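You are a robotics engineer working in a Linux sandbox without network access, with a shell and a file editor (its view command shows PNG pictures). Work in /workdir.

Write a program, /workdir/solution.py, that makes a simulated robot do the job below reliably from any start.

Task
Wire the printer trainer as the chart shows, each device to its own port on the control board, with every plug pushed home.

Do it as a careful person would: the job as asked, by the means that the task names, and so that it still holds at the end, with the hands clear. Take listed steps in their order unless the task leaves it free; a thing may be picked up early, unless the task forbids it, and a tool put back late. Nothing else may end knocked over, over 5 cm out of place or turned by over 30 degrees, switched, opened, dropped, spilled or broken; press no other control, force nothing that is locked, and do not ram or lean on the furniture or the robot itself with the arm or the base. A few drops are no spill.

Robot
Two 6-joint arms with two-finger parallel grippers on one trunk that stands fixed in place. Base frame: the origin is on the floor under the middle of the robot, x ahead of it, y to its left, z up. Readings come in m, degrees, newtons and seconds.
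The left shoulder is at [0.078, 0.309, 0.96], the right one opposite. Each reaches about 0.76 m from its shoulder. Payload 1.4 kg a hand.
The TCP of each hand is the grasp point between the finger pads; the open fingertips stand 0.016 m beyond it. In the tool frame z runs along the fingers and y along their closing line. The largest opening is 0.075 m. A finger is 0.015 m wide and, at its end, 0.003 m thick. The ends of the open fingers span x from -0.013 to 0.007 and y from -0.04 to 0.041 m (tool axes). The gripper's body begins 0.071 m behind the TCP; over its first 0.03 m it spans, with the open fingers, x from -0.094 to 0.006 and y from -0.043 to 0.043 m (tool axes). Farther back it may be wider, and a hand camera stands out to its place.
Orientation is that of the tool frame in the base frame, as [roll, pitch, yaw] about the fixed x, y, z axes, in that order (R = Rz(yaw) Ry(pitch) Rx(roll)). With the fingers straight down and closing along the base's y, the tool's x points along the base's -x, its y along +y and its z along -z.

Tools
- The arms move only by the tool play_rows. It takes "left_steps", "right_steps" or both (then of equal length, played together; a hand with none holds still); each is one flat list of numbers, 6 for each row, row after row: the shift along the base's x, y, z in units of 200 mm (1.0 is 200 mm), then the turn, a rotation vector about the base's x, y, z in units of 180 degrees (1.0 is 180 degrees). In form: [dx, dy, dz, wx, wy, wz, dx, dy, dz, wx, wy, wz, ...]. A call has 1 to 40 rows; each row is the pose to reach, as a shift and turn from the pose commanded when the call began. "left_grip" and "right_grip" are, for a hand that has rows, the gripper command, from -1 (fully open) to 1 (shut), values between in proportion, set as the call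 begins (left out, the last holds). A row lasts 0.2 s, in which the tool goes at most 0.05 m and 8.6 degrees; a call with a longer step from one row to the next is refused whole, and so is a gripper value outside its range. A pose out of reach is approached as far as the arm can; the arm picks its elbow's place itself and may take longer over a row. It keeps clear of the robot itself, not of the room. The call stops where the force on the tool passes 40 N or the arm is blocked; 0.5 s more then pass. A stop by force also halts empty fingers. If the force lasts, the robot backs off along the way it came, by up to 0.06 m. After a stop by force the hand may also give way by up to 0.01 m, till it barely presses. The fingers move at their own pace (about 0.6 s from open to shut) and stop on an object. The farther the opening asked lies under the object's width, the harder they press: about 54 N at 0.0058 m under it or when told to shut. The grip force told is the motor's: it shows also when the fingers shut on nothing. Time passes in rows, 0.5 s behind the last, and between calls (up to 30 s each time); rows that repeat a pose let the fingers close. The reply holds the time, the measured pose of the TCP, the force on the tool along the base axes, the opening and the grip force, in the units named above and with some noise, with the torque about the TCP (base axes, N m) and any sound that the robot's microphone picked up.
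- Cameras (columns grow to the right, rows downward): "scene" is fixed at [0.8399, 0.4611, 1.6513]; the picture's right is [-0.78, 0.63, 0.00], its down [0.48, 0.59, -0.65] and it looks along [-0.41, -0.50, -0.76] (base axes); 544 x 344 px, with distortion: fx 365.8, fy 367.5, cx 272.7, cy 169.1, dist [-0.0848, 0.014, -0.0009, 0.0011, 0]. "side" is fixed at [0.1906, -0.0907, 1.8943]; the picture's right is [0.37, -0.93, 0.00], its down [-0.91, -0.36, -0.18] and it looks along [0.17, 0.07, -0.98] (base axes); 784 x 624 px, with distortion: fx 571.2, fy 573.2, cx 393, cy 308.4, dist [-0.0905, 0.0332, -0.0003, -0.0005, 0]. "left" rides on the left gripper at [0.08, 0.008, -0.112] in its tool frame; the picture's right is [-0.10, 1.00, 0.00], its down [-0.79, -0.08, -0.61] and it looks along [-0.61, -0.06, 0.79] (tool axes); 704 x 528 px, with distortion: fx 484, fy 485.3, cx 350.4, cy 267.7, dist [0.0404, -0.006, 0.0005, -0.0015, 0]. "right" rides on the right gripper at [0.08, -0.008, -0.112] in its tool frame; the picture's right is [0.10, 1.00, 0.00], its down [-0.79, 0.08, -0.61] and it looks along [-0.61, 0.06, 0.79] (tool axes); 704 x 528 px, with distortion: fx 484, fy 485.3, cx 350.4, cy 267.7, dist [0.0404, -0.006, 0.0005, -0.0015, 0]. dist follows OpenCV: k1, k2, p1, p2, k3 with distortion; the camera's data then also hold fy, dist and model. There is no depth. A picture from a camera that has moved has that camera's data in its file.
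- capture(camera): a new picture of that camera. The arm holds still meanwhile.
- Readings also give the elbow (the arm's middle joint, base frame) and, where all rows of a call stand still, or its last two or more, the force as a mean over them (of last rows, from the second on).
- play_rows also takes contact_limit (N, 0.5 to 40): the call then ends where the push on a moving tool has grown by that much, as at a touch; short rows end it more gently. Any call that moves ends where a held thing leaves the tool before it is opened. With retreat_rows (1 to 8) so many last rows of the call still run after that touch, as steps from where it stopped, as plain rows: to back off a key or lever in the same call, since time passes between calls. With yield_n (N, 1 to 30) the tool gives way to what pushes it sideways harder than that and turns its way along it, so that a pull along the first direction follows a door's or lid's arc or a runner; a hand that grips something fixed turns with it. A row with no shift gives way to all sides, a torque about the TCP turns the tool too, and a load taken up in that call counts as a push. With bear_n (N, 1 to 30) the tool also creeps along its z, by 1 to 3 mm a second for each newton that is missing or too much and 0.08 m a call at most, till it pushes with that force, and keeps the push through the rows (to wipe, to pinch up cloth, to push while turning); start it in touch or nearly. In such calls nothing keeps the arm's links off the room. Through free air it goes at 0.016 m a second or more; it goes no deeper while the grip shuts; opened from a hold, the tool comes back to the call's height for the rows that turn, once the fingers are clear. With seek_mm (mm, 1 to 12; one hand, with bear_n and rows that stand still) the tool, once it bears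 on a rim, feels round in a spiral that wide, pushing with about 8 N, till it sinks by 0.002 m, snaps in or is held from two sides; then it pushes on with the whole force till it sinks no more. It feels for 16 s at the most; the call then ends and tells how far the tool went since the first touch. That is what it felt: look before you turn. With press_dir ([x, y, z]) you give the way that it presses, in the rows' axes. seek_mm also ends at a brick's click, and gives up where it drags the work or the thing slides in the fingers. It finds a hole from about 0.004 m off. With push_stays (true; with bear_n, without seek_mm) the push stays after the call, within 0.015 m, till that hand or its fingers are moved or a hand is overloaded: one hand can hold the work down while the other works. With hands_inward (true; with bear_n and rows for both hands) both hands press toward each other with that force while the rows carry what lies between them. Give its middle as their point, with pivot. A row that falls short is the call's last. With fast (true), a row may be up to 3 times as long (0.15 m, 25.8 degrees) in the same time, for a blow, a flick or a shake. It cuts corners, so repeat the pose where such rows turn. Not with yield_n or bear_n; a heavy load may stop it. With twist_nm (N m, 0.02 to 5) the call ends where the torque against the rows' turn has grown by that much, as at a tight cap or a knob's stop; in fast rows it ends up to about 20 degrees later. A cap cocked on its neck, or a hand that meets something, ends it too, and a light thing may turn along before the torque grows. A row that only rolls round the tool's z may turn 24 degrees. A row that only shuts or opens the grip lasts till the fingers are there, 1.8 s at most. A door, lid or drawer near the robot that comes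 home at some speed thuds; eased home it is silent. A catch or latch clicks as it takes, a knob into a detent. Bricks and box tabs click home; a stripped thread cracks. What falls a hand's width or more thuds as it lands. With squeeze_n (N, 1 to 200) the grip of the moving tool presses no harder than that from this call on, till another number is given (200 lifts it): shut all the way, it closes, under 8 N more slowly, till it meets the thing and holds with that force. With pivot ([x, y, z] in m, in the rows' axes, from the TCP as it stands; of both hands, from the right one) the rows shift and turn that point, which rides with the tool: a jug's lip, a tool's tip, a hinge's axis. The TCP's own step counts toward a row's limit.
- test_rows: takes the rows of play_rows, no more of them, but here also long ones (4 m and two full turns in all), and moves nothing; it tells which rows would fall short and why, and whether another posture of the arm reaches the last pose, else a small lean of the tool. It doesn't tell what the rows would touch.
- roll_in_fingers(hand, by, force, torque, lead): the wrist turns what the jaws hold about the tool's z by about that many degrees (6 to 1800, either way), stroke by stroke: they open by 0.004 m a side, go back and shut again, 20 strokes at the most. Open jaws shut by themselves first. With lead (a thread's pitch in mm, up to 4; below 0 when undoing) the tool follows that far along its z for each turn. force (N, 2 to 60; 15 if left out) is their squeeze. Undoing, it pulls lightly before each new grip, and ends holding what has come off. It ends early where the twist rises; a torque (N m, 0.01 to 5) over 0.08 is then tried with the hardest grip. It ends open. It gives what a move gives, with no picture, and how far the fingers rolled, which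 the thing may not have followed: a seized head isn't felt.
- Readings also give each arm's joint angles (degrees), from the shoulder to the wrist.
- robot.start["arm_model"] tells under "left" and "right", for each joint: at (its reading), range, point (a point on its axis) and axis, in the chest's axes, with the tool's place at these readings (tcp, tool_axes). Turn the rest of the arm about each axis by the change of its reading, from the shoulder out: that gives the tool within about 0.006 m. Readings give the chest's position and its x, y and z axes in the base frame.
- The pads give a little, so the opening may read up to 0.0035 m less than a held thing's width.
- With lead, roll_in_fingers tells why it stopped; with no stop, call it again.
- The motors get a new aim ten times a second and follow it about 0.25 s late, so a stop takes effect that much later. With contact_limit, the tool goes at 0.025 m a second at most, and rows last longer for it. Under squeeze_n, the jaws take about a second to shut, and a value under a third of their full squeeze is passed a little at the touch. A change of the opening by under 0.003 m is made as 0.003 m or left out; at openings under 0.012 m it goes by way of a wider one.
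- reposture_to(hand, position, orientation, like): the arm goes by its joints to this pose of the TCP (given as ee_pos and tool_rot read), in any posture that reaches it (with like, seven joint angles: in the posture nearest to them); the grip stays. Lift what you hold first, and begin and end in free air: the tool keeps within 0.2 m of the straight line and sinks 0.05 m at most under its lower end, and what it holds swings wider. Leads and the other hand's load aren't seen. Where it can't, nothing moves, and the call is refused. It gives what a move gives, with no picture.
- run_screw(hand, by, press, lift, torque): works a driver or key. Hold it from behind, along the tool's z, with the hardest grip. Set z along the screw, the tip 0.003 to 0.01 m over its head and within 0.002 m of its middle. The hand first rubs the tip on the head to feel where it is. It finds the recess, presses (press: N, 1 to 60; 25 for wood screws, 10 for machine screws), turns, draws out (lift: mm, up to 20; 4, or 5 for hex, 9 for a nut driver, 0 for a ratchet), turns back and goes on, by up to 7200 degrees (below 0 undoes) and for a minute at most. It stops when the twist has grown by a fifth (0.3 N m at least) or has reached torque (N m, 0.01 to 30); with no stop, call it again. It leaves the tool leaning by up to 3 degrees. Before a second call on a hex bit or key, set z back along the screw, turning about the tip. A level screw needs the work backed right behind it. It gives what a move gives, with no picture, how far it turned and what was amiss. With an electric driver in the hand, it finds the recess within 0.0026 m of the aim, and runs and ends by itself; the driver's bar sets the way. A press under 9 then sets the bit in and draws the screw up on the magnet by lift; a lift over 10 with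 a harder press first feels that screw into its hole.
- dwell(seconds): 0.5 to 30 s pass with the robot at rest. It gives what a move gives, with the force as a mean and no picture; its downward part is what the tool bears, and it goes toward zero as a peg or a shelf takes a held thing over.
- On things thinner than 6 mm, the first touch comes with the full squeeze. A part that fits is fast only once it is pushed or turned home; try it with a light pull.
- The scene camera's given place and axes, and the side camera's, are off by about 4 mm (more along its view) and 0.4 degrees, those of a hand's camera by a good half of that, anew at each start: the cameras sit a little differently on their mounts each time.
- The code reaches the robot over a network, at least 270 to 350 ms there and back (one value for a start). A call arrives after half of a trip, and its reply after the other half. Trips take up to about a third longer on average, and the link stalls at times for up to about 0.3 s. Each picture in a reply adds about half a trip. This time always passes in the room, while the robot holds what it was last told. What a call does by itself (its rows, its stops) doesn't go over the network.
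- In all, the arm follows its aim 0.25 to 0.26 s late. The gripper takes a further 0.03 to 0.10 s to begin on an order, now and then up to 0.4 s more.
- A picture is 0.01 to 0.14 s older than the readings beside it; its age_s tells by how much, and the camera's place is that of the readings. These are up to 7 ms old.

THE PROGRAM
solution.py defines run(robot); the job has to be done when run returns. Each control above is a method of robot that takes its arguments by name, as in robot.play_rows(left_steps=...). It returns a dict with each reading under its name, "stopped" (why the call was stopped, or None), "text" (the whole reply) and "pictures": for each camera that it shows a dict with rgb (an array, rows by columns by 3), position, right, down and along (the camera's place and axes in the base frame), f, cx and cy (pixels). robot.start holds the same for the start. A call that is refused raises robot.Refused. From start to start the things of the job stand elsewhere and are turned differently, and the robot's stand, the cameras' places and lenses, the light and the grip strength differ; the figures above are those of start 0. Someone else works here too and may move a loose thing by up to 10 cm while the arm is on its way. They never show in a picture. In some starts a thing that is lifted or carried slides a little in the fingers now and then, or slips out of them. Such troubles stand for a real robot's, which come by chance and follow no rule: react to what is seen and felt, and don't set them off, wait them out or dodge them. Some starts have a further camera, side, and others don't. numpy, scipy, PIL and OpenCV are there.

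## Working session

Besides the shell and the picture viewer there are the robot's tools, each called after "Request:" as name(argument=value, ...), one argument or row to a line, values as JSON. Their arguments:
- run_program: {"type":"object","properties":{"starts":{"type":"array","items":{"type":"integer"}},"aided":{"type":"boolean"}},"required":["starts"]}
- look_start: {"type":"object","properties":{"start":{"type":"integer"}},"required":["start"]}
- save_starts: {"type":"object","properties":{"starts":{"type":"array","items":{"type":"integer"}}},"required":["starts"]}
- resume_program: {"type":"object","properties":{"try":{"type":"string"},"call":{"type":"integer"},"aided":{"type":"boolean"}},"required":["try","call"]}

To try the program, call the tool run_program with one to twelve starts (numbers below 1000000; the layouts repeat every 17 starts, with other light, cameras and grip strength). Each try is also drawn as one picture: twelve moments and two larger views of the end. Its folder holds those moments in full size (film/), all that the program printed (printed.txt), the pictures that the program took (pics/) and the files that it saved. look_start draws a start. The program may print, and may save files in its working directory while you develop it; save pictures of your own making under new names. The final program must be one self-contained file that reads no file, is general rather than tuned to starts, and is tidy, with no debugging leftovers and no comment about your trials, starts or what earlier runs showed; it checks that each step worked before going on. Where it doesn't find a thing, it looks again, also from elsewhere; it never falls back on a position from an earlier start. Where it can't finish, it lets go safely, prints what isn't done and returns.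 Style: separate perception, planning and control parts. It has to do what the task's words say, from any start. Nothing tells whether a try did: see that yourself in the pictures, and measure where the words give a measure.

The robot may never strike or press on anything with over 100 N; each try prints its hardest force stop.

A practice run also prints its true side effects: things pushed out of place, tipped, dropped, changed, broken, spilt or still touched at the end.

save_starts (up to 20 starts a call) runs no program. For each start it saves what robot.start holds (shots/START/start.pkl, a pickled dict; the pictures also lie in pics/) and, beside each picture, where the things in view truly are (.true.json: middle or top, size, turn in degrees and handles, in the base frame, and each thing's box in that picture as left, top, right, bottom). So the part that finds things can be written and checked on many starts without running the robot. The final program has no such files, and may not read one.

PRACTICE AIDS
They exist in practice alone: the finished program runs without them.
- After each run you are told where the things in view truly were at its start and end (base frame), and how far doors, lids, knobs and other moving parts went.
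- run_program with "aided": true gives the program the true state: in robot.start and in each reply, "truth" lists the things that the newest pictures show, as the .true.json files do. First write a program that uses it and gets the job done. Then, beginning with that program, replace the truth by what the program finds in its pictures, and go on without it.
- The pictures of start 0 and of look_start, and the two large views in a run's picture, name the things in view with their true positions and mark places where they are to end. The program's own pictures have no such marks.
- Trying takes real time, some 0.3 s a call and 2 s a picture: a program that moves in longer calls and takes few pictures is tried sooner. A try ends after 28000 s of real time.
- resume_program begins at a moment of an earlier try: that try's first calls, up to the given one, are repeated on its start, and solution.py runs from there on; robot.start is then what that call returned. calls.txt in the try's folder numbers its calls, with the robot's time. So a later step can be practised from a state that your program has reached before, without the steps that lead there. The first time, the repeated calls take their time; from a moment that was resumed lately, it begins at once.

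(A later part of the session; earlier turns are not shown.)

```bash
cd /workdir; cat dev/hook.py dev/dbg.py dev/mk3.sh dev/sum.py dev/lg.sh dev/rl.py dev/piv.py dev/hc.py dev/t26.py dev/x_common.py
```

```text
import traceback
LOG=[]; ROBOT=[None]; STACK=[]
def P(*a): print('%4d %6.1f'%(ROBOT[0].n,ROBOT[0].t),'  '*len(STACK),*a)
def mm(x): return np.round(np.asarray(x)*1e3,1)
def ang(F):
    z=F[:3,2]; d=np.arctan2(z[1],z[0]); dip=np.arcsin(np.clip(-z[2],-1,1)); M=plug_turn(d,dip).T@F[:3,:3]; return np.round(np.r_[d,dip,(np.arctan2(M[1,0],M[0,0])+np.pi/4)%np.pi-np.pi/4]/DEG)
def hl(T): return np.round([bearing(np.cross(T[:3,1],UP))/DEG,np.arcsin(np.clip(T[2,0]/np.hypot(T[2,0],T[2,2]),-1,1))/DEG,np.arcsin(T[2,1])/DEG])
def truth_near(job,p):
    T=ROBOT[0].truth
    if not T: return ''
    if CENTRE[0] is None:
        B=job.arms[0].calibration.place(); CENTRE[0]=np.array([round((B[0,3]-.01)/.05)*.05+.01,round((B[1,3]-.01)/.05)*.05+.01,.74])
    c=[(np.array(t['centre'])-CENTRE[0],t) for t in T if 'plug' in t['name']]
    if not c: return ''
    c,t=min(c,key=lambda c:norm(c[0]-p)); return '[err %s yaw %s tilt %s]'%(mm(p-c),t['yaw'],t['tilt']) if norm(p-c)<.025 else '[no truth]'
CENTRE=[None]
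def sp(job,p): return '%s %s %s q%.2f/%s %s %s'%(p.colour,mm(p.middle()).round(),ang(p.frame),p.quality,getattr(p,'views',''),truth_near(job,p.middle()),np.round(getattr(p,'why',[]),3) if hasattr(p,'why') else '')
def sh(h): return 'hold %s %.1f%s%s'%(mm(h.middle),h.angle/DEG,' side'*bool(h.sideways),' G'*bool(h.gauged)) if h else 'none'
def wrap(cls,name,before=None,after=None):
    f=getattr(cls,name)
    def g(self,*a,**k):
        if before: P(name,before(self,*a,**k))
        STACK.append(name); t=time.process_time()
        try: r=f(self,*a,**k)
        except Setback as e: STACK.pop(); P('!!',name,e) if not hasattr(e,'told') else None; e.told=1; raise
        STACK.pop()
        if after:
            o=after(self,r,*a,**k)
            if o is not None: P(name,'->',o)
        return r
    setattr(cls,name,g)
def logged(job,s):
    v=s.view; a=job.arm
    LOG.append(dict(n=ROBOT[0].n,hand=a.hand,pose=v.pose,tool=v.tool,registered=v.registered,gap=a.gap,white=s.white,mount=a.calibration.mount(),filled=[k.filled for k in job.scene.sockets],chart=job.scene.chart,stack=list(STACK),truth=ROBOT[0].truth,
        hold=job.hold and (job.hold.colour,job.hold.middle,job.hold.angle,job.hold.sideways),state=a.calibration.state,trainer=a.calibration.trainer,q=a.q,loose=[(p.colour,p.frame) for p in job.scene.loose],before=[(p.colour,p.frame) for p in job.before]))
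    return '%s %s %s %s share %.2f step %s'%(a.hand,mm(v.tool[:3,3]).round(),hl(v.tool),'' if v.registered else 'UNREG',getattr(v,'share',0),mm(norm(v.step[:3])))
wrap(Job,'look',None,logged)
wrap(Job,'round',lambda j,s,a:'======== %s anchor %s'%([k.name for k in s],a and a.name))
wrap(Job,'locate_chart',None,lambda j,r:None if j.scene.chart is None else (mm(j.scene.chart[:3,3]),round(bearing(j.scene.chart[:3,2])/DEG)))
wrap(Job,'check_sockets',lambda j,s:'',lambda j,r,s:' '.join('%s:%s%s'%(k.name,k.quality and round(k.quality,2),'*'*int(k.filled)) for k in j.scene.sockets))
wrap(Job,'note_plugs',None,lambda j,r,c,*a:''.join('\n'+' '*22+sp(j,p) for p in r) if r else None)
wrap(Job,'mates',None,lambda j,r,a,ps,*x:([np.round(p.why,3).tolist() for p in ps if hasattr(p,'why')],[ps.index(p) for p in r]))
wrap(Job,'choose_grasp',None,lambda j,r,*a:'%s %s cost %.1f %s %s open %.0f %s'%(r[0].hand,mm(r[1].middle()).round(),r[2].cost,hl(r[2].tool),sh(r[2].hold),r[2].opening*1e3,'CABLE'*r[2].by_cable))
wrap(Job,'take',lambda j,*a:'',lambda j,r,*a:'gap %.1f'%(j.arm.gap*1e3))
wrap(Job,"inspect",None,lambda j,r,s,*a,**k:'%s q%.2f tip %s gap %.1f %s'%(sh(j.hold),j.quality,mm(carry(s.view.tool,[j.hold.tip()])[0]),j.arm.gap*1e3,truth_near(j,carry(s.view.tool,[j.hold.middle])[0])))
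wrap(Job,'refind',None,lambda j,r,*a:sp(j,r))
wrap(Job,'approach',None,lambda j,r,*a:'%s %s'%(hl(r[1].tool),sh(r[1].hold)))
wrap(Arm,'restate',lambda a:(a.command-a.q)/DEG,lambda a,r:((a.command-a.q)/DEG,a.adrift))
wrap(Job,'pivot',lambda j,*a:'')
DIAG=True
def diag(j,s):
    if not DIAG: return ''
    for cam in (j.arm.hand,'scene'):
        r=ROBOT[0].capture(camera=cam); j.arm.heard+=str(r.get('heard','')); T=r.get('truth')
        if T is None: return ''
        truth_near(j,s.mouth)
        c=[(np.array(t['centre'])-CENTRE[0]-s.mouth-9.5*MM*UP,t) for t in T if 'plug' in t['name']]
        c=[x for x in c if norm(x[0])<.025]
        if c:
            c,t=min(c,key=lambda c:norm(c[0])); return 'TRUE %s yaw %.0f tilt %d'%(mm(c).round(),(t['yaw']+90)%180-90,t['tilt'])
    return 'TRUE none'
wrap(Job,'push_home',None,lambda j,r,s:('SNAP ' if 'snap' in j.arm.heard else 'MISS ')+diag(j,s))
wrap(Job,'feel_corner',None,lambda j,r,w:'missed' if r is None else '%s wall %s'%(mm(r.foot-w.foot),mm(w.foot).round()))
wrap(Job,'swivel',None,lambda j,r,w,g:'goal %.0f %s'%(g/DEG,sh(j.hold)))
wrap(Job,'gauge',None,lambda j,r,s:sh(j.hold))
wrap(Job,'sweep',None,lambda j,r,s:j.sweeps)
wrap(Job,'insert',None,lambda j,r,*a:r and 'SEATED '+r.name)
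wrap(Arm,'sink',None,lambda a,r,by:'%.0f %s'%(by*1e3,r))
wrap(Job,'enter',None,lambda j,r,s,e:'%s %s %s %s'%(s.name,r,mm(j.tip_from(s)),diag(j,s)))
wrap(Job,'lay_down',lambda j,*a:'',lambda j,r,*a:sp(j,j.scene.loose[-1]))
wrap(Job,'park',None,None)
wrap(Arm,'lower',None,lambda a,r,pt,pl,*x,**k:'off %s F %s'%(mm(carry(a.tool(),[pt])[0]-pl),a.force))
wrap(Arm,'press',None,lambda a,r,q,pt,F:'%d tip %s'%(-F[-1][2],mm(carry(a.tool(),[pt])[0])))
wrap(Arm,'shove',None,lambda a,r,g,p,F:'%.1f off %s %s F %s'%(norm(np.reshape(F,(-1,3))[-1]),mm(offset(a.tool()@pose(SWIVEL),g[-1]@pose(SWIVEL))[:3]),hl(a.tool()),a.force))
wrap(Arm,'jaws',None,lambda a,r,*x:'gap %.1f'%(a.gap*1e3) if x[1:2]==(20,) else None)
wrap(Arm,'travel',None,lambda a,r,*x,**k:'lag %s F %s'%((a.command-a.q)/DEG,a.force) if abs((a.command-a.q)/FRICTION_LAG).max()>2.5 and k.get('hold',2) or norm(a.force)>12 else None)
_read=Arm.read
def read(self,reply):
    if reply.get('heard') and ROBOT[0]: P('HEARD',reply['heard'])
    _read(self,reply)
Arm.read=read
_realign=realign_plug
def realign_plug(p,s):
    r=_realign(p,s); P('realign',mm(r.middle()-p.middle()),'q%.2f'%r.quality) if r.quality<.5 or norm(r.middle()-p.middle())>.002 else None; return r
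_run=run
def run(robot):
    sys.stdout=open('out.txt','w',buffering=1); ROBOT[0]=Count(robot); t=time.process_time()
    try: _run(ROBOT[0])
    except Exception: print(traceback.format_exc())
    finally:
        pickle.dump(LOG,open('log.pkl','wb')); import resource; P('end, cpu %.0f real %.0f mem %.0f'%(time.process_time()-t,time.time()-T0,resource.getrusage(0).ru_maxrss/1e3))
import sys,pickle,time
np.set_printoptions(precision=2,suppress=True,linewidth=200)
T0=time.time(); LIMIT=1e9
class Count:
    def __init__(s,robot,n=0): s._r=robot; s.n=n; s.start=robot.start; s.Refused=robot.Refused; s.t=0; s.truth=None; s.keys=set()
    def __getattr__(s,k):
        if k.startswith('__'): raise AttributeError(k)
        f=getattr(s._r,k)
        def g(**kw):
            if time.time()-T0>LIMIT: raise RuntimeError('time limit')
            r=f(**kw); s.n+=1; s.t=r.get('time_s',s.t); s.truth=r.get('truth',s.truth); s.last=r
            if r.get('stopped') or any('out of reach' in x for x in r): print('   >>',r.get('stopped'),[v for x,v in r.items() if 'out of reach' in x])
            new=[x for x in r if x not in s.keys]; s.keys|=set(r)
            if new and s.n>3: print('   KEYS',{x:str(r[x])[:150] for x in new if x not in('pictures','truth')})
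            return r
        return g
def slim(v):
    d={k:x for k,x in v.__dict__.items() if k!='maps'}; d['rgb']=cv2.imencode('.png',v.rgb)[1]; d['clear']=cv2.imencode('.png',v.clear.astype(np.uint8))[1]; return d
def fat(d):
    v=View.__new__(View); v.__dict__.update(d); v.rgb=cv2.imdecode(d['rgb'],1); v.clear=cv2.imdecode(d['clear'],0)>0
    if 'distortion' in d:
        src=cv2.initUndistortRectifyMap(v.lens,v.distortion,None,v.lens,v.rgb.shape[1::-1],cv2.CV_32FC1)
        v.rgb=cv2.remap(v.rgb,*src,cv2.INTER_CUBIC,borderMode=cv2.BORDER_REPLICATE); v.clear=cv2.remap(v.clear.astype(np.uint8),*src,cv2.INTER_NEAREST,borderMode=cv2.BORDER_REPLICATE)>0; del v.distortion
    return v
cd /workdir; cat src/*.py dev/dbg.py dev/hook.py > solution.py; for a in "$@"; do echo "$a" >> solution.py; done; python3 -c "exec(open('solution.py').read())"
import sys,re,glob
# one line a round
for name in sys.argv[1:]:
  for f in sorted(glob.glob('/workdir/runs/'+(name.replace('_','_start') if '_' in name else name+'_start*')+'/out.txt'),key=lambda f:int(re.search(r'start(\d+)',f)[1])):
    print('##',f.split('/')[-2]); cur=''; n=0; t=0; looks=0
    for l in open(f):
        m=re.match(r' *(\d+) +([\d.]+) +(.*)',l)
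        if not m:
            if '>>' in l: cur+=' STOP'
            elif l.startswith(('Not done','All plugs','Stopped','Traceback')) or 'Error' in l: cur+='\n'+l.strip()[:100]
            continue
        n,t,s=int(m[1]),float(m[2]),m[3]
        if s.startswith('round ='):
            if cur: print(cur)
            k=re.findall(r"'([^']+)'",s); cur='%d %s'%(n,k[0].replace('port ','p').replace(' MOTOR','M')+'+'*(len(k)>1)); looks=0
        elif s.startswith('look'): looks+=1
        elif s.startswith('choose_grasp'):
            g=re.search(r'-> (\w)\w+ \[(.*?)\] cost ([\d.]+).*\] (-?\d+)\.\d( side)?',s); cur+=' v%d %s[%s] c%.0f t%s%s%s'%(looks,g[1].upper(),' '.join(g[2].replace('.','').split()),float(g[3]),g[4],'s'*bool(g[5]),' CABLE'*('CABLE' in s))
        elif s.startswith('pivot'): cur+=' P'
        elif s.startswith('gauge'): cur+=' g%s'%re.search(r'\] (-?\d+)\.\d',s)[1]
        elif s.startswith('sweep'): cur+=' sw'
        elif s.startswith('enter'): cur+=' e' if 'True' in s else ' E!'
        elif s.startswith('insert ->'): cur+=' =%s'%s.split('SEATED ')[1].replace('port ','p').replace(' MOTOR','M')
        elif s.startswith('lay_down ->'): cur+=' lay'
        elif s.startswith('HEARD') and ('pop' in s or 'thud' in s or 'crack' in s): cur+=' %s@%d'%(s[6:].upper(),n)
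        elif s.startswith('!!') and 'was stopped' not in s: cur+=' !'+s[3:].replace('the plug ','').replace('the ','')[:38]
        elif s.startswith('check_sockets ->'): cur+=' chk%d'%s.count('*')
        elif s.startswith('end'): cur+='\n%d %.0f %s'%(n,t,s)
    print(cur)
#!/bin/sh
# usage: lg.sh run_start from to [v]
f=runs/$(echo $1 | sed 's/_/_start/')/out.txt
python3 - "$f" "${2:-0}" "${3:-99999}" "${4:-}" <<'PY'
import sys,re
f,a,b,v=sys.argv[1],int(sys.argv[2]),int(sys.argv[3]),sys.argv[4]
n=0
for l in open(f):
    if l.startswith("Traceback"): break
    l=l.rstrip(); m=re.match(r' *(\d+) +([\d.]+) +(.*)',l)
    if m: n=int(m[1]); t=m[3]
    else: t=l.strip()
    if not a<=n<=b or not t: continue
    if 'v' not in v and (re.match(r'(look|note_plugs|travel|realign|approach|take *$|jaws|lay_down *$|pivot *$|HEARD|check_sockets *$|Trying|restate)',t) or (not m and re.match(r'(black|yellow|red|blue) ',t))): continue
    if 's' in v and re.match(r'(look|note_plugs|travel|realign|approach|take *$|jaws|lay_down *$|pivot *$|HEARD|check_sockets *$|Trying|restate|lower|press|shove|refind|inspect|mates|take)',t): continue
    t=re.sub(r'(\d)\.([ \]])',r'\1\2',t); t=re.sub(r' +',' ',t).replace('[ ','[').replace(' ]',']').replace(' ->','')
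    t=re.sub(r"round =+ \[(.{0,30}).*\] anchor",r'== \1 anchor',t); t=re.sub(r' yaw -?[\d.]+ tilt \d+','',t)
    print(n if m else '  ',t[:170])
PY
exec(open('/workdir/dev/load.py').read())
import json,os
from PIL import Image
class RunLog:
    def __init__(s,name):
        s.dir=glob.glob('/workdir/runs/'+name.replace('_','_start'))[0]; s.L=pickle.load(open(s.dir+'/log.pkl','rb')); s.start=int(name.split('_')[1])
        F=sorted([f for f in glob.glob(s.dir+'/pics/*.png') if not os.path.basename(f).startswith('000')],key=lambda f:int(os.path.basename(f).split('_')[0]))
        s.idx={e['n']:i for i,e in enumerate(s.L)}
        caps=[int(l.split()[0]) for l in open(s.dir+'/calls.txt') if 'capture' in l]; s.F=dict(zip(caps[::-1],F[::-1]))
    def entry(s,n): return s.L[s.idx[n]]
    def scene(s,n):
        e=s.entry(n); sc=Scene(); sc.chart=e['chart']; sc.loose=[Plug(*p) for p in e['loose']]
        for k,f in zip(sc.sockets,e['filled']): k.filled=f
        return sc
    def view(s,n):
        e=s.entry(n); f=s.F[n]; d=json.load(open(f[:-3]+'json')); d['rgb']=np.array(Image.open(f).convert('RGB')); v=View(d); v.raw=v.pose
        v.pose,v.tool,v.white,v.registered=e['pose'],e['tool'],e['white'],e['registered']; v.mask_hand(e['mount'],e['gap']); return v
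    def sight(s,n): v=s.view(n); return Evidence(v,v.white,s.scene(n))
    def hold(s,n): h=s.entry(n)['hold']; return h and Hold(*h)
    def truth(s,n):
        B=np.r_[CENTRES[s.start%17],.74]; return [(t['name'],np.array(t['centre'])-B,t['yaw'],t['tilt']) for t in s.entry(n)['truth'] or [] if 'plug' in t['name']]
def picture(R,n,k=1,plugs=()):
    v=R.view(n); im=(255*np.clip(v.rgb/v.white*.8,0,1)**.75).astype(np.uint8)[:440].copy(); draw(v,plugs,im); im=cv2.resize(im,None,fx=k,fy=k,interpolation=cv2.INTER_AREA); cv2.putText(im,'%s:%d'%(R.start,n),(3,14),0,.5,(255,255,0),1); return im
if __name__=='__main__' and sys.argv[0].endswith('rl.py'):
    cols,k=int(sys.argv[1]),float(sys.argv[2]); ims=[]
    for a in sys.argv[3:]:
        if '_' in a: R=RunLog(a)
        else: ims.append(picture(R,int(a),k))
    sheet('/workdir/pics/m1.png',[ims[i:i+cols] for i in range(0,len(ims),cols)])
import sys,re,glob,numpy as np
V=lambda s:np.array([float(x) for x in s.split()])
for f in sorted(glob.glob('/workdir/runs/%s_start*/out.txt'%sys.argv[1])):
    last=None; cur=None
    for l in open(f):
        m=re.search(r'inspect -> hold \[(.*?)\] (-?[\d.]+)( side)?.* q([\d.]+) .*?(\[err \[(.*?)\] yaw (\S+) tilt (\d+)|$)',l)
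        if m:
            last=m
            if cur: print(cur,'=> %s %s q%s err %s'%(m[2],V(m[1])[::2].round(),m[4],m[6] and V(m[6]).round())); cur=None
        m=re.search(r'^ *(\d+).*feel_corner -> \[(.*?)\] wall \[(.*?)\]',l)
        if m:
            o,w=V(m[2]),V(m[3]); n=np.array([1,0,0]) if abs(o[0])>0 else np.array([0,np.sign(w[1]),0]); e=V(last[6]) if last[6] else np.full(3,np.nan)
            cur='%s:%s %s%s %s wall %s felt %.1f %.1f unexpl %.1f %.1f'%(re.search(r'start(\d+)',f)[1],m[1],last[2],'s'*bool(last[3]),V(last[1])[::2].round(),w[:2],o@n,o[2],(o-e)@n,(o-e)[2])
        m=re.search(r'swivel -> goal (\d+) hold \[.*?\] (\S+)',l)
        if m and cur: cur+=' goal %s est %s'%(m[1],m[2])
# in-hand crops: hc.py run n n ... ; red = fitted hold (from the next log entry), green = truth
exec(open('/workdir/dev/t21.py').read().split("if __name__=='__main__':\n    ims")[0].replace("__name__=='__main__'","False"))
ims=[]
for a in sys.argv[1:]:
    if '_' in a: R=RunLog(a); name=a; continue
    n=int(a); v=R.view(n); nxt=R.L[R.idx[n]+1]; H=Hold(*nxt['hold']) if nxt['hold'] else R.hold(n); t=true_frame(R,n)
    c=v.project(carry(v.tool,[[2*MM,0,15*MM]]))[0].astype(int); K=3; a=c-[50,75]
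    im=cv2.resize((255*np.clip(v.rgb/v.white*.9,0,1)**.55).astype(np.uint8)[a[1]:a[1]+140,a[0]:a[0]+100],None,fx=K,fy=K,interpolation=cv2.INTER_CUBIC)
    for box in (body_box(H.colour),nose_box(H.colour)):
        for p in (v.project(carry(v.tool@H.frame(),corners(*box)))-a+.5)*K-.5: cv2.circle(im,tuple(np.round(p).astype(int)),2,(255,0,0),-1)
    cv2.putText(im,'%s %d fit %.0f %s'%(name,n,H.angle/DEG,(H.middle*1e3).round()[::2]),(3,14),0,.45,(255,255,0),1)
    if t: cv2.putText(im,'true %s %s'%(np.round(np.array(t[1])/DEG),(t[0]*1e3).round()[::2]),(3,30),0,.45,(255,255,0),1)
    ims.append(im)
sheet('/workdir/pics/m1.png',[ims[i:i+5] for i in range(0,len(ims),5)])
exec(open('/workdir/dev/t_reg.py').read())
from multiprocessing import Pool
cv2.setNumThreads(1)
def job(name):
    R=RunLog(name); out=[]
    caps=[int(l.split()[0]) for l in open(R.dir+'/calls.txt') if 'capture' in l]
    for e in R.L[10:]:
        n=e['n']
        if n not in R.F: continue
        try: v,E=prep(R,n)
        except Exception as x: print(name,n,x); continue
        if v.rgb.shape[1]!=704: continue
        S=np.diag([3.5*MM]*3+[.5*DEG]*3)**2; t=time.process_time()
        c0,i0,s0=E.fit(v,v.pose,v.pose,S,(3,2,2))
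        c,i,s=E.fit(v,E.scatter(v,v.pose,S),v.pose,S,(5,3,2,2)); cnt=len(E.seen(v,c)[0])
        out.append(dict(name=name,n=n,reg=e['registered'],z=v.tool[2,3],s0=s0,s=s,cnt=cnt,cam=c,info=i,step=offset(c@inv(e['mount']),v.tool),t=time.process_time()-t,stack=e['stack']))
    return out
if __name__=='__main__':
    O=sum(Pool(2).map(job,['029_%d'%i for i in (0,1,2,3,4,5,6,8,9,10,11,12)]),[]); pickle.dump(O,open('data/reg.pkl','wb'))
    for reg in (True,False):
      for lo,hi in ((0,.1),(.1,1)):
        o=[x for x in O if x['reg']==reg and lo<x['z']<hi]
        print(reg,lo,len(o),'share old',np.percentile([x['s0'] for x in o],[10,50,90]),'new',np.percentile([x['s'] for x in o],[10,50,90]),'step',np.percentile([norm(x['step'][:3])*1e3 for x in o],[10,50,90,98]),'cnt',np.percentile([x['cnt'] for x in o],[10,50,90]),'t',np.mean([x['t'] for x in o]))

def true_hold(job):
    a=job.arm; T=a.tool(); p=carry(T,[PINCH])[0]; truth_near(job,p)
    c=[(np.array(t['centre'])-CENTRE[0],t) for t in ROBOT[0].truth if 'plug' in t['name']]
    if not c: return 'none'
    c,t=min(c,key=lambda c:norm(c[0]-p)); loc=carry(inv(T),[c])[0]
    h=level((t['yaw']+90)*DEG)*np.sin(t['tilt']*DEG); v=np.cos(t['tilt']*DEG)*UP
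    if h@T[:3,0]<0: h=-h
    th=[np.arctan2((T[:3,:3].T@n)[0],(T[:3,:3].T@n)[2])/DEG for n in (h-v,-h-v,h+v)]
    return 'true %s tilt %d th %s'%(mm(loc),t['tilt'],np.round(th))
def st(job,tag,look=True):
    a=job.arm; r=ROBOT[0].last; g=r.get(a.hand+'_gripper_force')
    if look:
        F=a.force; s=_look(job)
    P('>>',tag,'pinch',mm(carry(a.tool(),[PINCH])[0]),hl(a.tool()),'gap %.1f grip %s'%(a.gap*1e3,g),'F',a.force,true_hold(job) if look else '')
def _look(job): return job.look()
def setup(job,hands=('right',)):
    job.locate_trainer(); job.arms=[a for a in job.arms if a.hand in hands]
    for arm in job.arms: job.sights+=job.calibrate(arm)
def grab(job,side=-1,colour='black',lean=None):
    relief=job.scene.relief(); job.sights=[]
    spots=grid(np.linspace(-0.15,0.1,12),side*np.linspace(0.2,0.29,4),[8*MM])
    for _ in range(2): job.sights.append(job.view(spots,job.sights))
    plugs=job.note_plugs(colour,resting_places(relief,np.array([-0.22,min(side*.14,side*.42)]),np.array([0.2,max(side*.14,side*.42)]),22*MM),relief)
    sockets=[s for s in job.scene.sockets if s.colour==colour]
    arm,plug,grasp=job.choose_grasp(plugs,sockets,None); job.use(arm)
    plug,grasp=job.approach(plug,grasp,sockets,None); job.take(plug,grasp); return sockets
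```

View /workdir/start0/pics/000_side.png

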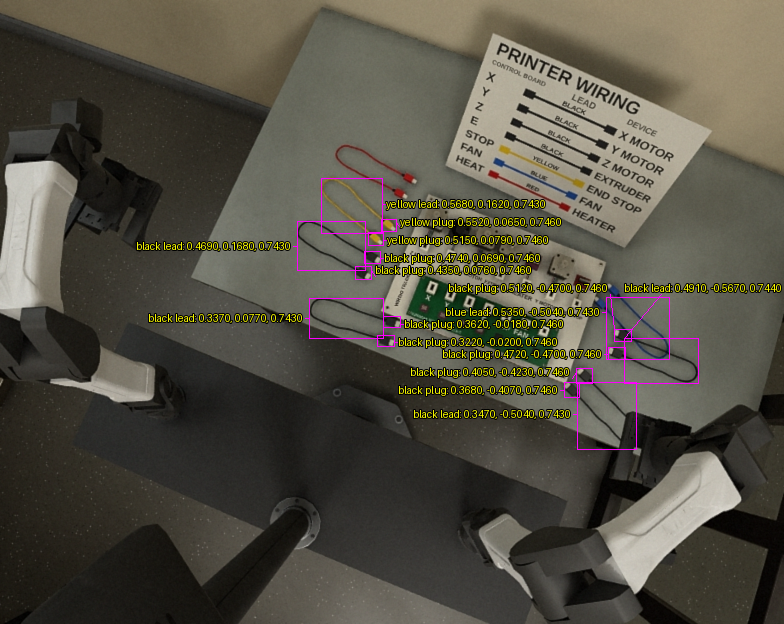

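```bash
cd /workdir; python3 dev/sum.py 029 | cut -c1-210; python3 dev/piv.py 029 | cut -c1-170
```

```text
## 029_start0
 chk0
37 pX+ v2 R[-75 267 6] c7 t94 P STOP lay
68 pX+ v2 R[-188 170 6] c3 t72 P g22 e =pX
120 XM v4 R[-110 207 13] c6 t69s P g18 e =XM
172 pY+ v2 R[-88 224 7] c4 t95 P g30 e =pY
226 YM !round no loose black plug was found
254 YM v6 R[-16 100 30] c6 t19 g31 g51 P g40 P g33 e STOP =YM
340 pZ+ v2 R[-106 -233 7] c4 t73 P
Traceback (most recent call last):
if time.time()-T0>LIMIT: raise RuntimeError('time limit')
RuntimeError: time limit
Traceback (most recent call last):
if time.time()-T0>LIMIT: raise RuntimeError('time limit')
RuntimeError: time limit
Traceback (most recent call last):
if time.time()-T0>LIMIT: raise RuntimeError('time limit')
RuntimeError: time limit
370 958 end, cpu 151 real 1102 mem 325
## 029_start1
 chk0
36 pX+ v2 L[-31 233 6] c3 t74 P g28 e =pX
85 XM v3 L[3 95 27] c4 t26 P g36 P g21 e STOP =XM
151 pY+ v2 L[-190 193 7] c4 t74 P g16 e =pY
201 YM v6 L[-70 212 11] c11 t88 P !pivot this hand cannot get to its sock lay
233 YM v2 R[-175 40 10] c9 t69 P g46 P g59 P !pivot a pose is out of reach lay
301 YM v4 R[-11 -110 22] c5 t96s P g22 E! g33 E! g44 P g44 P STOP
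Traceback (most recent call last):
Traceback (most recent call last):
if time.time()-T0>LIMIT: raise RuntimeError('time limit')
RuntimeError: time limit
Traceback (most recent call last):
if time.time()-T0>LIMIT: raise RuntimeError('time limit')
RuntimeError: time limit
395 912 end, cpu 98 real 1101 mem 330
## 029_start2
 chk0
36 pX+ v2 R[-109 277 7] c3 t76 P g26 e e g28 sw e STOP =pY
141 YM v5 R[-154 197 12] c6 t61 STOP
160 YM v4 R[-155 197 13] c7 t81 STOP STOP
172 YM v2 R[-154 198 12] c8 t61 STOP
186 YM v3 R[-154 198 12] c8 t32 P g24 e e g23 sw e sw e STOP =YM
339 pX+ v2 R[-64 301 7] c4 t81 P g28 E! g24
Traceback (most recent call last):
if time.time()-T0>LIMIT: raise RuntimeError('time limit')
RuntimeError: time limit
Traceback (most recent call last):
if time.time()-T0>LIMIT: raise RuntimeError('time limit')
RuntimeError: time limit
404 874 end, cpu 97 real 1103 mem 312
## 029_start3
 chk0
38 pX+ v2 R[-136 251 6] c3 t77 P g46 P g29 E! g34 e STOP =pX
121 XM !round no loose black plug was found
149 XM v10 R[-25 342 7] c14 t-86 CABLE lay
186 XM v3 R[-65 252 7] c13 t-89 CABLE lay
208 XM v6 R[-96 58 32] c4 t83s P g48 P g41 P g36 P g27 lay
292 XM
Traceback (most recent call last):
if time.time()-T0>LIMIT: raise RuntimeError('time limit')
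RuntimeError: time limit
299 955 end, cpu 261 real 1101 mem 331
## 029_start4
 chk0
39 pX+ v2 R[-124 225 6] c2 t74 P g27 e e =pX
111 XM v7 R[-172 171 14] c4 t75 STOP
130 XM v2 R[-171 173 14] c5 t61 P g35 e e STOP =XM
206 pY+ v2 R[-93 291 7] c7 t83 P g34 e =pY
258 YM v4 R[4 212 12] c9 t73 !refind is not where it was seen
277 YM v2 R[-51 233 12] c6 t67s P g34 e STOP =YM
329 pZ+ v2 R[-79 -234 6] c4 t74 P g51 P !pivot this hand cannot get to its sock lay
368 pZ+ v2 R[-25 -236 6] c4 t72 P g24 e =pE
419 EXTRUDER v4 R[30 -191 28] c7 t78s
Traceback (most recent call last):
if time.time()-T0>LIMIT: raise RuntimeError('time limit')
RuntimeError: time limit
436 1015 end, cpu 118 real 1100 mem 326
## 029_start5
 chk0
36 pX+ v2 L[-77 233 7] c5 t64 P g43 P g43 P g-2 !insert is tipped too far to be seen we lay
116 pX+ v2 L[-25 189 20] c5 t98 P g34 e STOP e STOP g29 sw e STOP sw e STOP =pX
226 XM v3 R[-24 143 23] c9 t-69s lay
251 XM v2 R[-108 202 20] c8 t63s !take fingers did not close on plug
282 XM v3 R[-85 200 21] c9 t60 !take fingers did not close on plug
304 XM v5 L[-71 199 20] c9 t-86 STOP
327 XM v5 L[-70 198 22] c9 t87 P !pivot this hand cannot get to its sock lay
360 XM v3 R[-111 184 22] c6 t70 P g35 !insert this hand cannot get to its soc lay
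408 XM
Traceback (most recent call last):
if time.time()-T0>LIMIT: raise RuntimeError('time limit')
RuntimeError: time limit
412 1039 end, cpu 117 real 1100 mem 319
## 029_start6
 chk0
36 pX+ v2 R[-159 230 7] c4 t84 STOP STOP
42 pX+ STOP STOP
44 pX+ v2 L[-67 316 7] c4 t71 P g22 e =pX
96 XM v4 L[-20 213 12] c8 t80s P g72 P g30 E! g30 !insert this hand cannot get to its soc lay
170 XM v4 L[-105 209 13] c4 t71 P g26 e STOP e STOP g29 sw e STOP =XM
275 pY+ v2 L[-120 243 6] c5 t66 P g44 P g36 e STOP =pY
337 YM v5 L[-5 212 12] c14 t100 P !pivot this hand cannot get to its sock lay
367 YM v3 R[-80 173 24] c9 t94s POP@387
Traceback (most recent call last):
if time.time()-T0>LIMIT: raise RuntimeError('time limit')
RuntimeError: time limit
393 923 end, cpu 113 real 1102 mem 313
## 029_start8
 chk0
36 pX+ v2 R[-54 220 7] c2 t81 P g22 e =pX
87 XM v3 R[-79 217 16] c8 t19 !approach has turned away
97 XM v3 L[-32 239 10] c11 t76 CABLE !take fingers did not close on plug
116 XM v3 L[-36 216 10] c9 t-87 lay
142 XM v3 L[-87 164 24] c10 t85s lay
176 XM v5 R[-104 218 9] c8 t85s P g32 E! g26 e g31 sw e sw E! g31 sw e sw e
Traceback (most recent call last):
if time.time()-T0>LIMIT: raise RuntimeError('time limit')
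RuntimeError: time limit
Traceback (most recent call last):
if time.time()-T0>LIMIT: raise RuntimeError('time limit')
RuntimeError: time limit
360 876 end, cpu 96 real 1101 mem 320
## 029_start9
 chk0
36 pX+ v2 R[-120 269 6] c3 t74 P g24 e e =pX
109 XM v4 R[-168 208 13] c4 t68 STOP
126 XM v3 R[-168 208 13] c6 t75 STOP STOP
136 XM v3 R[-167 208 12] c6 t59 STOP
153 XM v3 R[-167 208 13] c7 t61 STOP
169 XM v3 R[-168 208 14] c7 t18 !insert there is no bare spot to gauge  lay
196 XM v4 R[-121 211 9] c8 t94 P g27 e =XM
251 pY+ v2 R[-45 295 7] c6 t92 P g26 e =pY
303 YM v4 R[-122 205 16] c8 t21 !approach has turned away
323 YM v4 R[-4 214 11] c13 t-81s lay
348 YM v2 R[7 134 34] c10 t-85s lay
371 YM STOP
373 YM POP@381 !round a plug has come out chk2
387 pY+ v2 R[-123 -219 6] c4 t74
Traceback (most recent call last):
if time.time()-T0>LIMIT: raise RuntimeError('time limit')
RuntimeError: time limit
392 993 end, cpu 161 real 1102 mem 331
## 029_start10
 STOP chk0
43 pX+ v2 R[-72 228 7] c3 t73 P !pivot this hand cannot get to its sock lay
65 pX+ v2 R[-33 171 18] c3 t71 P !gauge is too deep in fingers lay
104 pX+ v2 R[-97 185 20] c2 t61 P !gauge is too deep in fingers lay
142 pX+ v2 R[-163 254 7] c5 t86 P g31 !insert this hand cannot get to its soc STOP lay
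182 pX+ v2 R[-75 182 18] c3 t71 P g46 P g33 !insert this hand cannot get to its soc lay
236 pX+ v2 L[-137 210 7] c14 t87 CABLE !take fingers did not close on plug
249 pX+ v2 R[-112 198 24] c4 t41 P g24 e =pX
297 XM v4 R[-144 215 11] c7 t94s P g-4 !insert is tipped too far to be seen we lay
340 XM POP, THUD@369 !round a plug has come out
Traceback (most recent call last):
if time.time()-T0>LIMIT: raise RuntimeError('time limit')
RuntimeError: time limit
371 966 end, cpu 146 real 1105 mem 318
## 029_start11
 chk0
36 pX+ v2 R[-135 219 7] c3 t82 P g47 P g25 e e g26 sw e sw e g25 sw e =pE
214 EXTRUDER v9 L[19 213 11] c11 t75 P !pivot this hand cannot get to its sock lay
254 EXTRUDER v4 L[-96 221 10] c10 t72 P !pivot this hand cannot get to its sock lay
283 EXTRUDER v4 R[-143 214 9] c7 t74 P g34 e E! g37 sw
Traceback (most recent call last):
if time.time()-T0>LIMIT: raise RuntimeError('time limit')
RuntimeError: time limit
Traceback (most recent call last):
if time.time()-T0>LIMIT: raise RuntimeError('time limit')
RuntimeError: time limit
378 894 end, cpu 138 real 1103 mem 323
## 029_start12
 chk0
36 pX+ v2 R[-115 234 6] c3 t72 P g44 P g25 e =pX
100 XM v5 R[-138 206 15] c9 t-59 !approach has turned away
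114 XM v3 R[-146 165 16] c6 t17 !refind is not where it was seen
126 XM v4 R[-151 216 11] c6 t64s P g45 P g30 E! g30 P g68 P g47 lay
233 XM v4 R[-75 214 11] c7 t94s P g33 e e g32 sw e sw e g30 sw
Traceback (most recent call last):
if time.time()-T0>LIMIT: raise RuntimeError('time limit')
RuntimeError: time limit
Traceback (most recent call last):
if time.time()-T0>LIMIT: raise RuntimeError('time limit')
RuntimeError: time limit
363 849 end, cpu 116 real 1104 mem 306
0:62 95.8 [ 2. 15.] wall [-90. 200.] felt 1.9 0.7 unexpl 0.2 -0.3 => 72.3 [ 2. 13.] q0.72 err [-0.  1.  1.]
0:92 76.3 [ 2. 14.] wall [-120.  200.] felt 1.4 -0.9 unexpl -1.2 -1.4 goal 24 est 24.3 => 22.8 [-6. 18.] q0.75 err [-0.  2.  1.]
0:147 68.9s [ 4. 17.] wall [-120.  200.] felt 1.8 -2.5 unexpl -1.0 -3.7 goal 24 est 8.9 => 18.2 [-10.  21.] q0.55 err [-1.  1. -0.]
0:196 95.3 [ 2. 10.] wall [-120.  200.] felt 3.8 0.3 unexpl 3.2 -1.5 goal 24 est 13.3 => 30.4 [-9. 15.] q0.73 err [-1.  2. -0.]
0:303 49.1 [15.  4.] wall [-35. -30.] felt -0.7 -1.1 unexpl -0.6 -3.3 goal 24 est 9.1 => 40.7 [10.  9.] q0.77 err [ 0. -0.  1.]
0:317 40.7 [10.  9.] wall [-35. -75.] felt -4.4 0.2 unexpl -4.7 -1.3 goal 24 est 17.7 => 33.2 [ 3. 12.] q0.94 err [1. 1. 0.]
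1:60 72.7 [ 2. 14.] wall [ 30. 200.] felt -1.2 -2.0 unexpl -1.5 -2.7 goal 24 est 22.7 => 28.0 [-8. 17.] q0.67 err [-0.  2.  0.]
1:110 47.1 [-0. 15.] wall [-15. 200.] felt 1.5 -4.6 unexpl -1.0 -3.6 goal 24 est 22.1 => 36.5 [-5. 16.] q0.72 err [ 0.  2. -0.]
1:125 36.1 [-5. 16.] wall [-60. 200.] felt -1.8 -1.6 unexpl -3.1 -1.5 goal 24 est 21.1 => 21.5 [-7. 14.] q0.75 err [-0.  1.  1.]
1:174 71.1 [ 3. 13.] wall [-120.  200.] felt -1.4 -1.3 unexpl -2.0 -2.1 goal 24 est 5.1 => 16.7 [-9. 16.] q0.67 err [-0.  1.  0.]
1:256 66.4 [ 0. 11.] wall [ -35. -105.] felt 0.6 -0.8 unexpl 0.3 -1.2 goal 24 est 23.4 => 46.3 [-3. 10.] q0.43 err [-0.  0.  2.]
1:272 45.7 [-3. 10.] wall [ -35. -105.] felt -5.8 -1.1 unexpl -5.5 -3.3 goal 24 est 51.7 => 59.7 [-4. 11.] q0.46 err [ 0. -0.  1.]
1:291 59.7 [-4. 11.] wall [-35. -75.] felt 0.6 -0.1 unexpl 0.4 -0.7 goal 24 est 22.7 => 96.1 [ 5. 12.] q0.58 err [ 1.  3. -2.]
1:328 95.3s [ 5. 12.] wall [ -35. -135.] felt 9.2 -1.8 unexpl 5.8 -0.9 goal 24 est -5.7 => 22.7 [-4. 22.] q0.45 err [ 5.  1. -5.]
1:376 46.9s [-1. 19.] wall [-35. -75.] felt 1.3 -4.0 unexpl -0.9 -2.4 goal 24 est 24.9 => 44.8 [-10.  12.] q0.36 err [2. 0. 4.]
10:88 68.2 [ 1. 12.] wall [-105.  200.] felt 5.8 -1.6 unexpl 4.5 -2.6 goal 24 est -5.8 => 62.1 [ 1. 10.] q0.56 err [ 1. -0.  1.]
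10:127 61.7 [ 0. 10.] wall [-60. 200.] felt 1.4 -1.5 unexpl -0.4 -1.8 goal 24 est 26.7 => 87.5 [-2.  8.] q0.61 err [1. 1. 4.]
10:165 88.0 [-2.  9.] wall [-110.  150.] felt 5.1 0.5 unexpl 5.4 -0.3 goal 24 est 21.0 => 31.2 [-5.  4.] q0.35 err [-0.  1.  8.]
10:207 67.5 [ 1. 11.] wall [-35. 135.] felt -0.3 -1.4 unexpl -0.1 -2.7 goal 24 est 26.5 => 46.9 [-3. 14.] q0.61 err [ 0. -0.  1.]
10:221 46.9 [-3. 14.] wall [-35.  90.] felt -5.5 -0.5 unexpl -4.6 -1.7 goal 24 est 15.9 => 33.0 [-13.  12.] q0.67 err [1. 0. 0.]
10:274 43.5 [-1. 14.] wall [-45. 200.] felt 0.2 -2.4 unexpl -1.5 -1.2 goal 24 est 22.5 => 24.8 [-4. 14.] q0.77 err [-6. -4. -8.]
10:326 93.4s [ 4. 14.] wall [-110.  150.] felt 6.3 -1.0 unexpl 4.5 -0.8 goal 24 est -5.6 => -4.0 [-22.  20.] q0.44 err [ 0. 22. -3.]
11:61 78.3 [ 3. 10.] wall [-110.  150.] felt 2.3 2.6 unexpl -2.0 -2.2 goal 24 est 23.3 => 47.6 [-6. 22.] q0.62 err [-2.  5.  0.]
11:77 46.0 [-6. 21.] wall [-80. 150.] felt 0.2 -0.9 unexpl -5.3 -1.4 goal 24 est 23.0 => 25.1 [-14.  21.] q0.71 err [-1.  5.  0.]
11:314 77.5 [ 6. 17.] wall [-95. 150.] felt 2.9 -4.4 unexpl -3.0 -1.2 goal 24 est 23.5 => 34.0 [-6. 20.] q0.69 err [0. 2. 0.]
12:60 68.7 [ 3. 13.] wall [-75. 200.] felt 2.6 -0.8 unexpl 2.0 -1.9 goal 24 est 5.7 => 44.3 [-3. 14.] q0.67 err [0. 1. 1.]
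12:76 45.0 [-3. 14.] wall [-45. 200.] felt -0.3 -0.5 unexpl -0.7 -1.2 goal 24 est 20.0 => 25.0 [-8. 14.] q0.76 err [0. 1. 0.]
12:155 66.1s [ 3. 13.] wall [-120.  200.] felt 3.1 -2.1 unexpl 0.3 -2.4 goal 24 est 26.1 => 45.1 [-0. 11.] q0.41 err [-0.  2.  3.]
12:169 45.2s [-0. 11.] wall [-75. 200.] felt 0.3 -0.2 unexpl -0.7 -2.5 goal 24 est -5.8 => 30.2 [-8. 16.] q0.36 err [-0.  7. -6.]
12:206 46.0s [-6. 16.] wall [-35.  90.] felt 3.8 -3.5 unexpl -1.8 1.1 goal 24 est 19.0 => 68.2 [-4.  8.] q0.36 err [2. 0. 1.]
12:219 68.3s [-4.  8.] wall [-35. 135.] felt 3.5 0.3 unexpl 1.6 -1.3 goal 18 est -11.7 => 47.4 [-6.  6.] q0.37 err [2. 1. 3.]
12:261 91.2s [ 3. 14.] wall [-15. 200.] felt 2.0 -1.9 unexpl -1.5 0.0 goal 24 est -5.8 => 33.0 [-4. 13.] q0.44 err [-1.  0.  1.]
2:59 71.8 [ 6. 14.] wall [-90. 200.] felt 5.8 1.9 unexpl nan nan goal 24 est 15.8 => 26.5 [-7. 22.] q0.78 err None
2:217 50.1 [ 6. 19.] wall [-105.  200.] felt 3.5 -1.5 unexpl nan nan goal 24 est 23.1 => 24.0 [-1. 21.] q0.83 err None
2:364 81.0 [ 4. 12.] wall [-105.  200.] felt 3.9 -1.8 unexpl nan nan goal 24 est 21.0 => 28.7 [-8. 19.] q0.80 err None
3:61 79.0 [ 2. 14.] wall [-120.  200.] felt 6.6 1.7 unexpl 5.9 0.0 goal 24 est 19.0 => 46.7 [-2. 13.] q0.69 err [-5.  1.  2.]
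3:77 46.8 [-2. 13.] wall [-90. 200.] felt 2.2 -1.1 unexpl 1.7 -2.8 goal 24 est 21.8 => 29.7 [-7. 16.] q0.75 err [-4.  1.  0.]
3:241 83.8 [ 2. 13.] wall [-35.  30.] felt 4.8 -0.7 unexpl 9.0 0.3 goal 24 est 23.8 => 48.8 [-4. 15.] q0.68 err [-1.  0.  1.]
3:254 47.6 [-4. 15.] wall [-35.  75.] felt -1.6 -0.7 unexpl -1.7 -2.6 goal 24 est 25.6 => 41.7 [-7. 16.] q0.73 err [ 0. -0.  1.]
3:267 42.3 [-7. 17.] wall [-50. 150.] felt 3.3 -0.5 unexpl 2.8 -1.4 goal 24 est 24.3 => 36.4 [-6. 16.] q0.53 err [ 0. -0.  1.]
3:279 39.7 [-7. 16.] wall [-60. 200.] felt -0.2 -1.3 unexpl 0.0 -2.9 goal 24 est 26.7 => 27.4 [-11.  13.] q0.69 err [-1.  2.  0.]
4:63 73.4 [ 4. 15.] wall [-90. 200.] felt 3.2 -4.3 unexpl -1.4 -2.8 goal 24 est 25.4 => 27.3 [-5. 16.] q0.71 err [-1.  4.  0.]
4:155 58.0 [ 2. 10.] wall [-120.  200.] felt 0.9 -0.6 unexpl 0.4 -1.7 goal 24 est 20.0 => 35.5 [-5. 12.] q0.63 err [-0.  1.  1.]
4:229 82.8 [ 2. 11.] wall [-105.  200.] felt 2.0 -1.2 unexpl -1.0 -1.7 goal 24 est 22.8 => 34.9 [-7. 13.] q0.66 err [-0.  1.  0.]
4:302 69.5s [ 8. 14.] wall [-75. 200.] felt 5.1 -4.1 unexpl -0.1 -2.4 goal 24 est 23.5 => 34.7 [ 1. 17.] q0.64 err [0. 1. 0.]
4:353 78.0 [ 2. 14.] wall [-105. -200.] felt 2.0 -2.0 unexpl 1.6 -1.3 goal 24 est -6.0 => 51.0 [-6.  8.] q0.39 err [-2.  0.  3.]
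4:391 68.3 [ 4. 13.] wall [ -45. -200.] felt -0.6 -3.3 unexpl -2.4 -3.7 goal 24 est 19.3 => 24.8 [-5. 16.] q0.81 err [-1. -0.  0.]
5:59 61.7 [-1. 12.] wall [-45. 200.] felt -0.9 -0.4 unexpl -0.7 -2.4 goal 24 est 37.7 => 43.1 [-6. 14.] q0.73 err [-1.  2.  1.]
5:81 43.1 [-6. 14.] wall [-30. 200.] felt -0.8 -1.3 unexpl -1.8 -1.3 goal 24 est 44.1 => 43.7 [-6. 14.] q0.72 err [-0.  2.  0.]
5:99 43.3 [-6. 14.] wall [-50. 150.] felt -3.9 -0.3 unexpl -4.7 -0.6 goal 24 est -5.7 => -2.6 [-19.  13.] q0.57 err [0. 1. 0.]
5:139 97.6 [ 3. 11.] wall [-30. 200.] felt -1.1 0.0 unexpl -0.8 -1.8 goal 24 est 24.6 => 34.5 [-12.  18.] q0.74 err [ 0.  2. -0.]
5:387 67.3 [ 3. 13.] wall [-80. 150.] felt -0.6 -3.7 unexpl -1.7 -4.3 goal 24 est 27.3 => 35.0 [-5.  4.] q0.45 err [-1.  1.  6.]
6:68 75.2 [ 1. 14.] wall [-15. 200.] felt -3.8 0.2 unexpl -5.0 -0.7 goal 24 est 26.2 => 22.7 [-8. 14.] q0.75 err [ 0.  0. -0.]
6:123 79.3s [ 2. 13.] wall [-35. 135.] felt 3.8 -1.6 unexpl 3.5 -1.7 goal 30 est 32.3 => 72.1 [ 1. 11.] q0.42 err [-0.  1.  2.]
6:139 74.0s [ 1. 12.] wall [-35.  90.] felt 4.0 -0.8 unexpl 4.6 -2.3 goal 30 est 1.0 => 30.3 [-9. 14.] q0.45 err [10.  0. -0.]
6:198 70.9 [ 4. 14.] wall [-15. 200.] felt -2.3 -1.9 unexpl -3.3 -2.8 goal 24 est 23.9 => 26.3 [-5. 19.] q0.76 err [0. 1. 0.]
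6:298 65.4 [ 2. 15.] wall [-35. 135.] felt 4.9 -0.1 unexpl 4.9 -0.2 goal 24 est 19.4 => 44.2 [-2. 16.] q0.46 err [ 0. -0.  1.]
6:311 45.2 [-2. 16.] wall [-35.  90.] felt -2.5 -0.4 unexpl -2.1 -1.4 goal 24 est 23.2 => 36.0 [-4. 16.] q0.49 err [0. 0. 1.]
8:60 73.4 [ 6. 11.] wall [ -0. 200.] felt 2.9 -1.8 unexpl 2.7 -3.0 goal 24 est 15.4 => 22.2 [-4. 14.] q0.68 err [-2.  0.  1.]
8:207 83.7s [ 9. 13.] wall [-60. 200.] felt 4.4 -4.3 unexpl 0.0 -1.3 goal 24 est -3.3 => 32.1 [-5. 20.] q0.37 err [-1.  6. -5.]
9:58 72.2 [ 4. 14.] wall [-105.  200.] felt 2.1 -3.9 unexpl -1.0 -2.8 goal 24 est 21.2 => 24.1 [-4. 15.] q0.79 err [-1.  4.  1.]
9:223 94.6 [ 2. 14.] wall [-110.  150.] felt 1.2 -1.4 unexpl -1.0 -2.4 goal 24 est 23.6 => 27.4 [-8. 17.] q0.75 err [0. 1. 0.]
9:276 93.1 [ 5. 13.] wall [-15. 200.] felt 6.0 0.2 unexpl -2.3 -1.8 goal 24 est 25.1 => 26.9 [-1. 18.] q0.80 err [-1.  1.  0.]
```

```bash
cd /workdir; for r in 020 021 022 023 024 025 026 027 028 030; do n=$(ls -d runs/${r}_start* 2>/dev/null | wc -l); echo "$r n=$n: $(for d in $(ls -d runs/${r}_start* | head -3); do tail -1 $d/out.txt 2>/dev/null | tr -s ' '; done | tr '\n' '|')"; done; nproc; free -g | head -2
```

```text
020 n=4:  59 176.3 end, cpu 23| 59 175.7 end, cpu 26| 60 185.0 end, cpu 25|
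021 n=6:  451 1125.8 end, cpu 166| 470 1004.3 end, cpu 76| 316 842.1 end, cpu 167|
022 n=2:  160 281.2 end, cpu 19| 161 263.9 end, cpu 18|
023 n=4:  140 278.7 end, cpu 13| 140 253.9 end, cpu 14| 138 260.3 end, cpu 13|
024 n=5:  159 322.0 end, cpu 12| 161 307.7 end, cpu 13| 162 312.4 end, cpu 12|
025 n=4:  152 283.4 end, cpu 13| 159 275.7 end, cpu 14| 158 278.3 end, cpu 13|
026 n=6:  460 1152.2 end, cpu 131| 383 1181.6 end, cpu 322| 19 57.4 end, cpu 3|
027 n=12:  133 384.9 end, cpu 51 real 601| 142 380.6 end, cpu 57 real 604| blue [ 17. -233. 6.] [92. 1. 1.] q2.50/4 [no truth] |
028 n=12:  319 756.4 end, cpu 62 real 1003 mem 322| 330 770.4 end, cpu 90 real 1002 mem 333| 332 826.6 end, cpu 102 real 1001 mem 317|
030 n=4: 
2
               total        used        free      shared  buff/cache   available
Mem:               3           0           3           0           0           3
```

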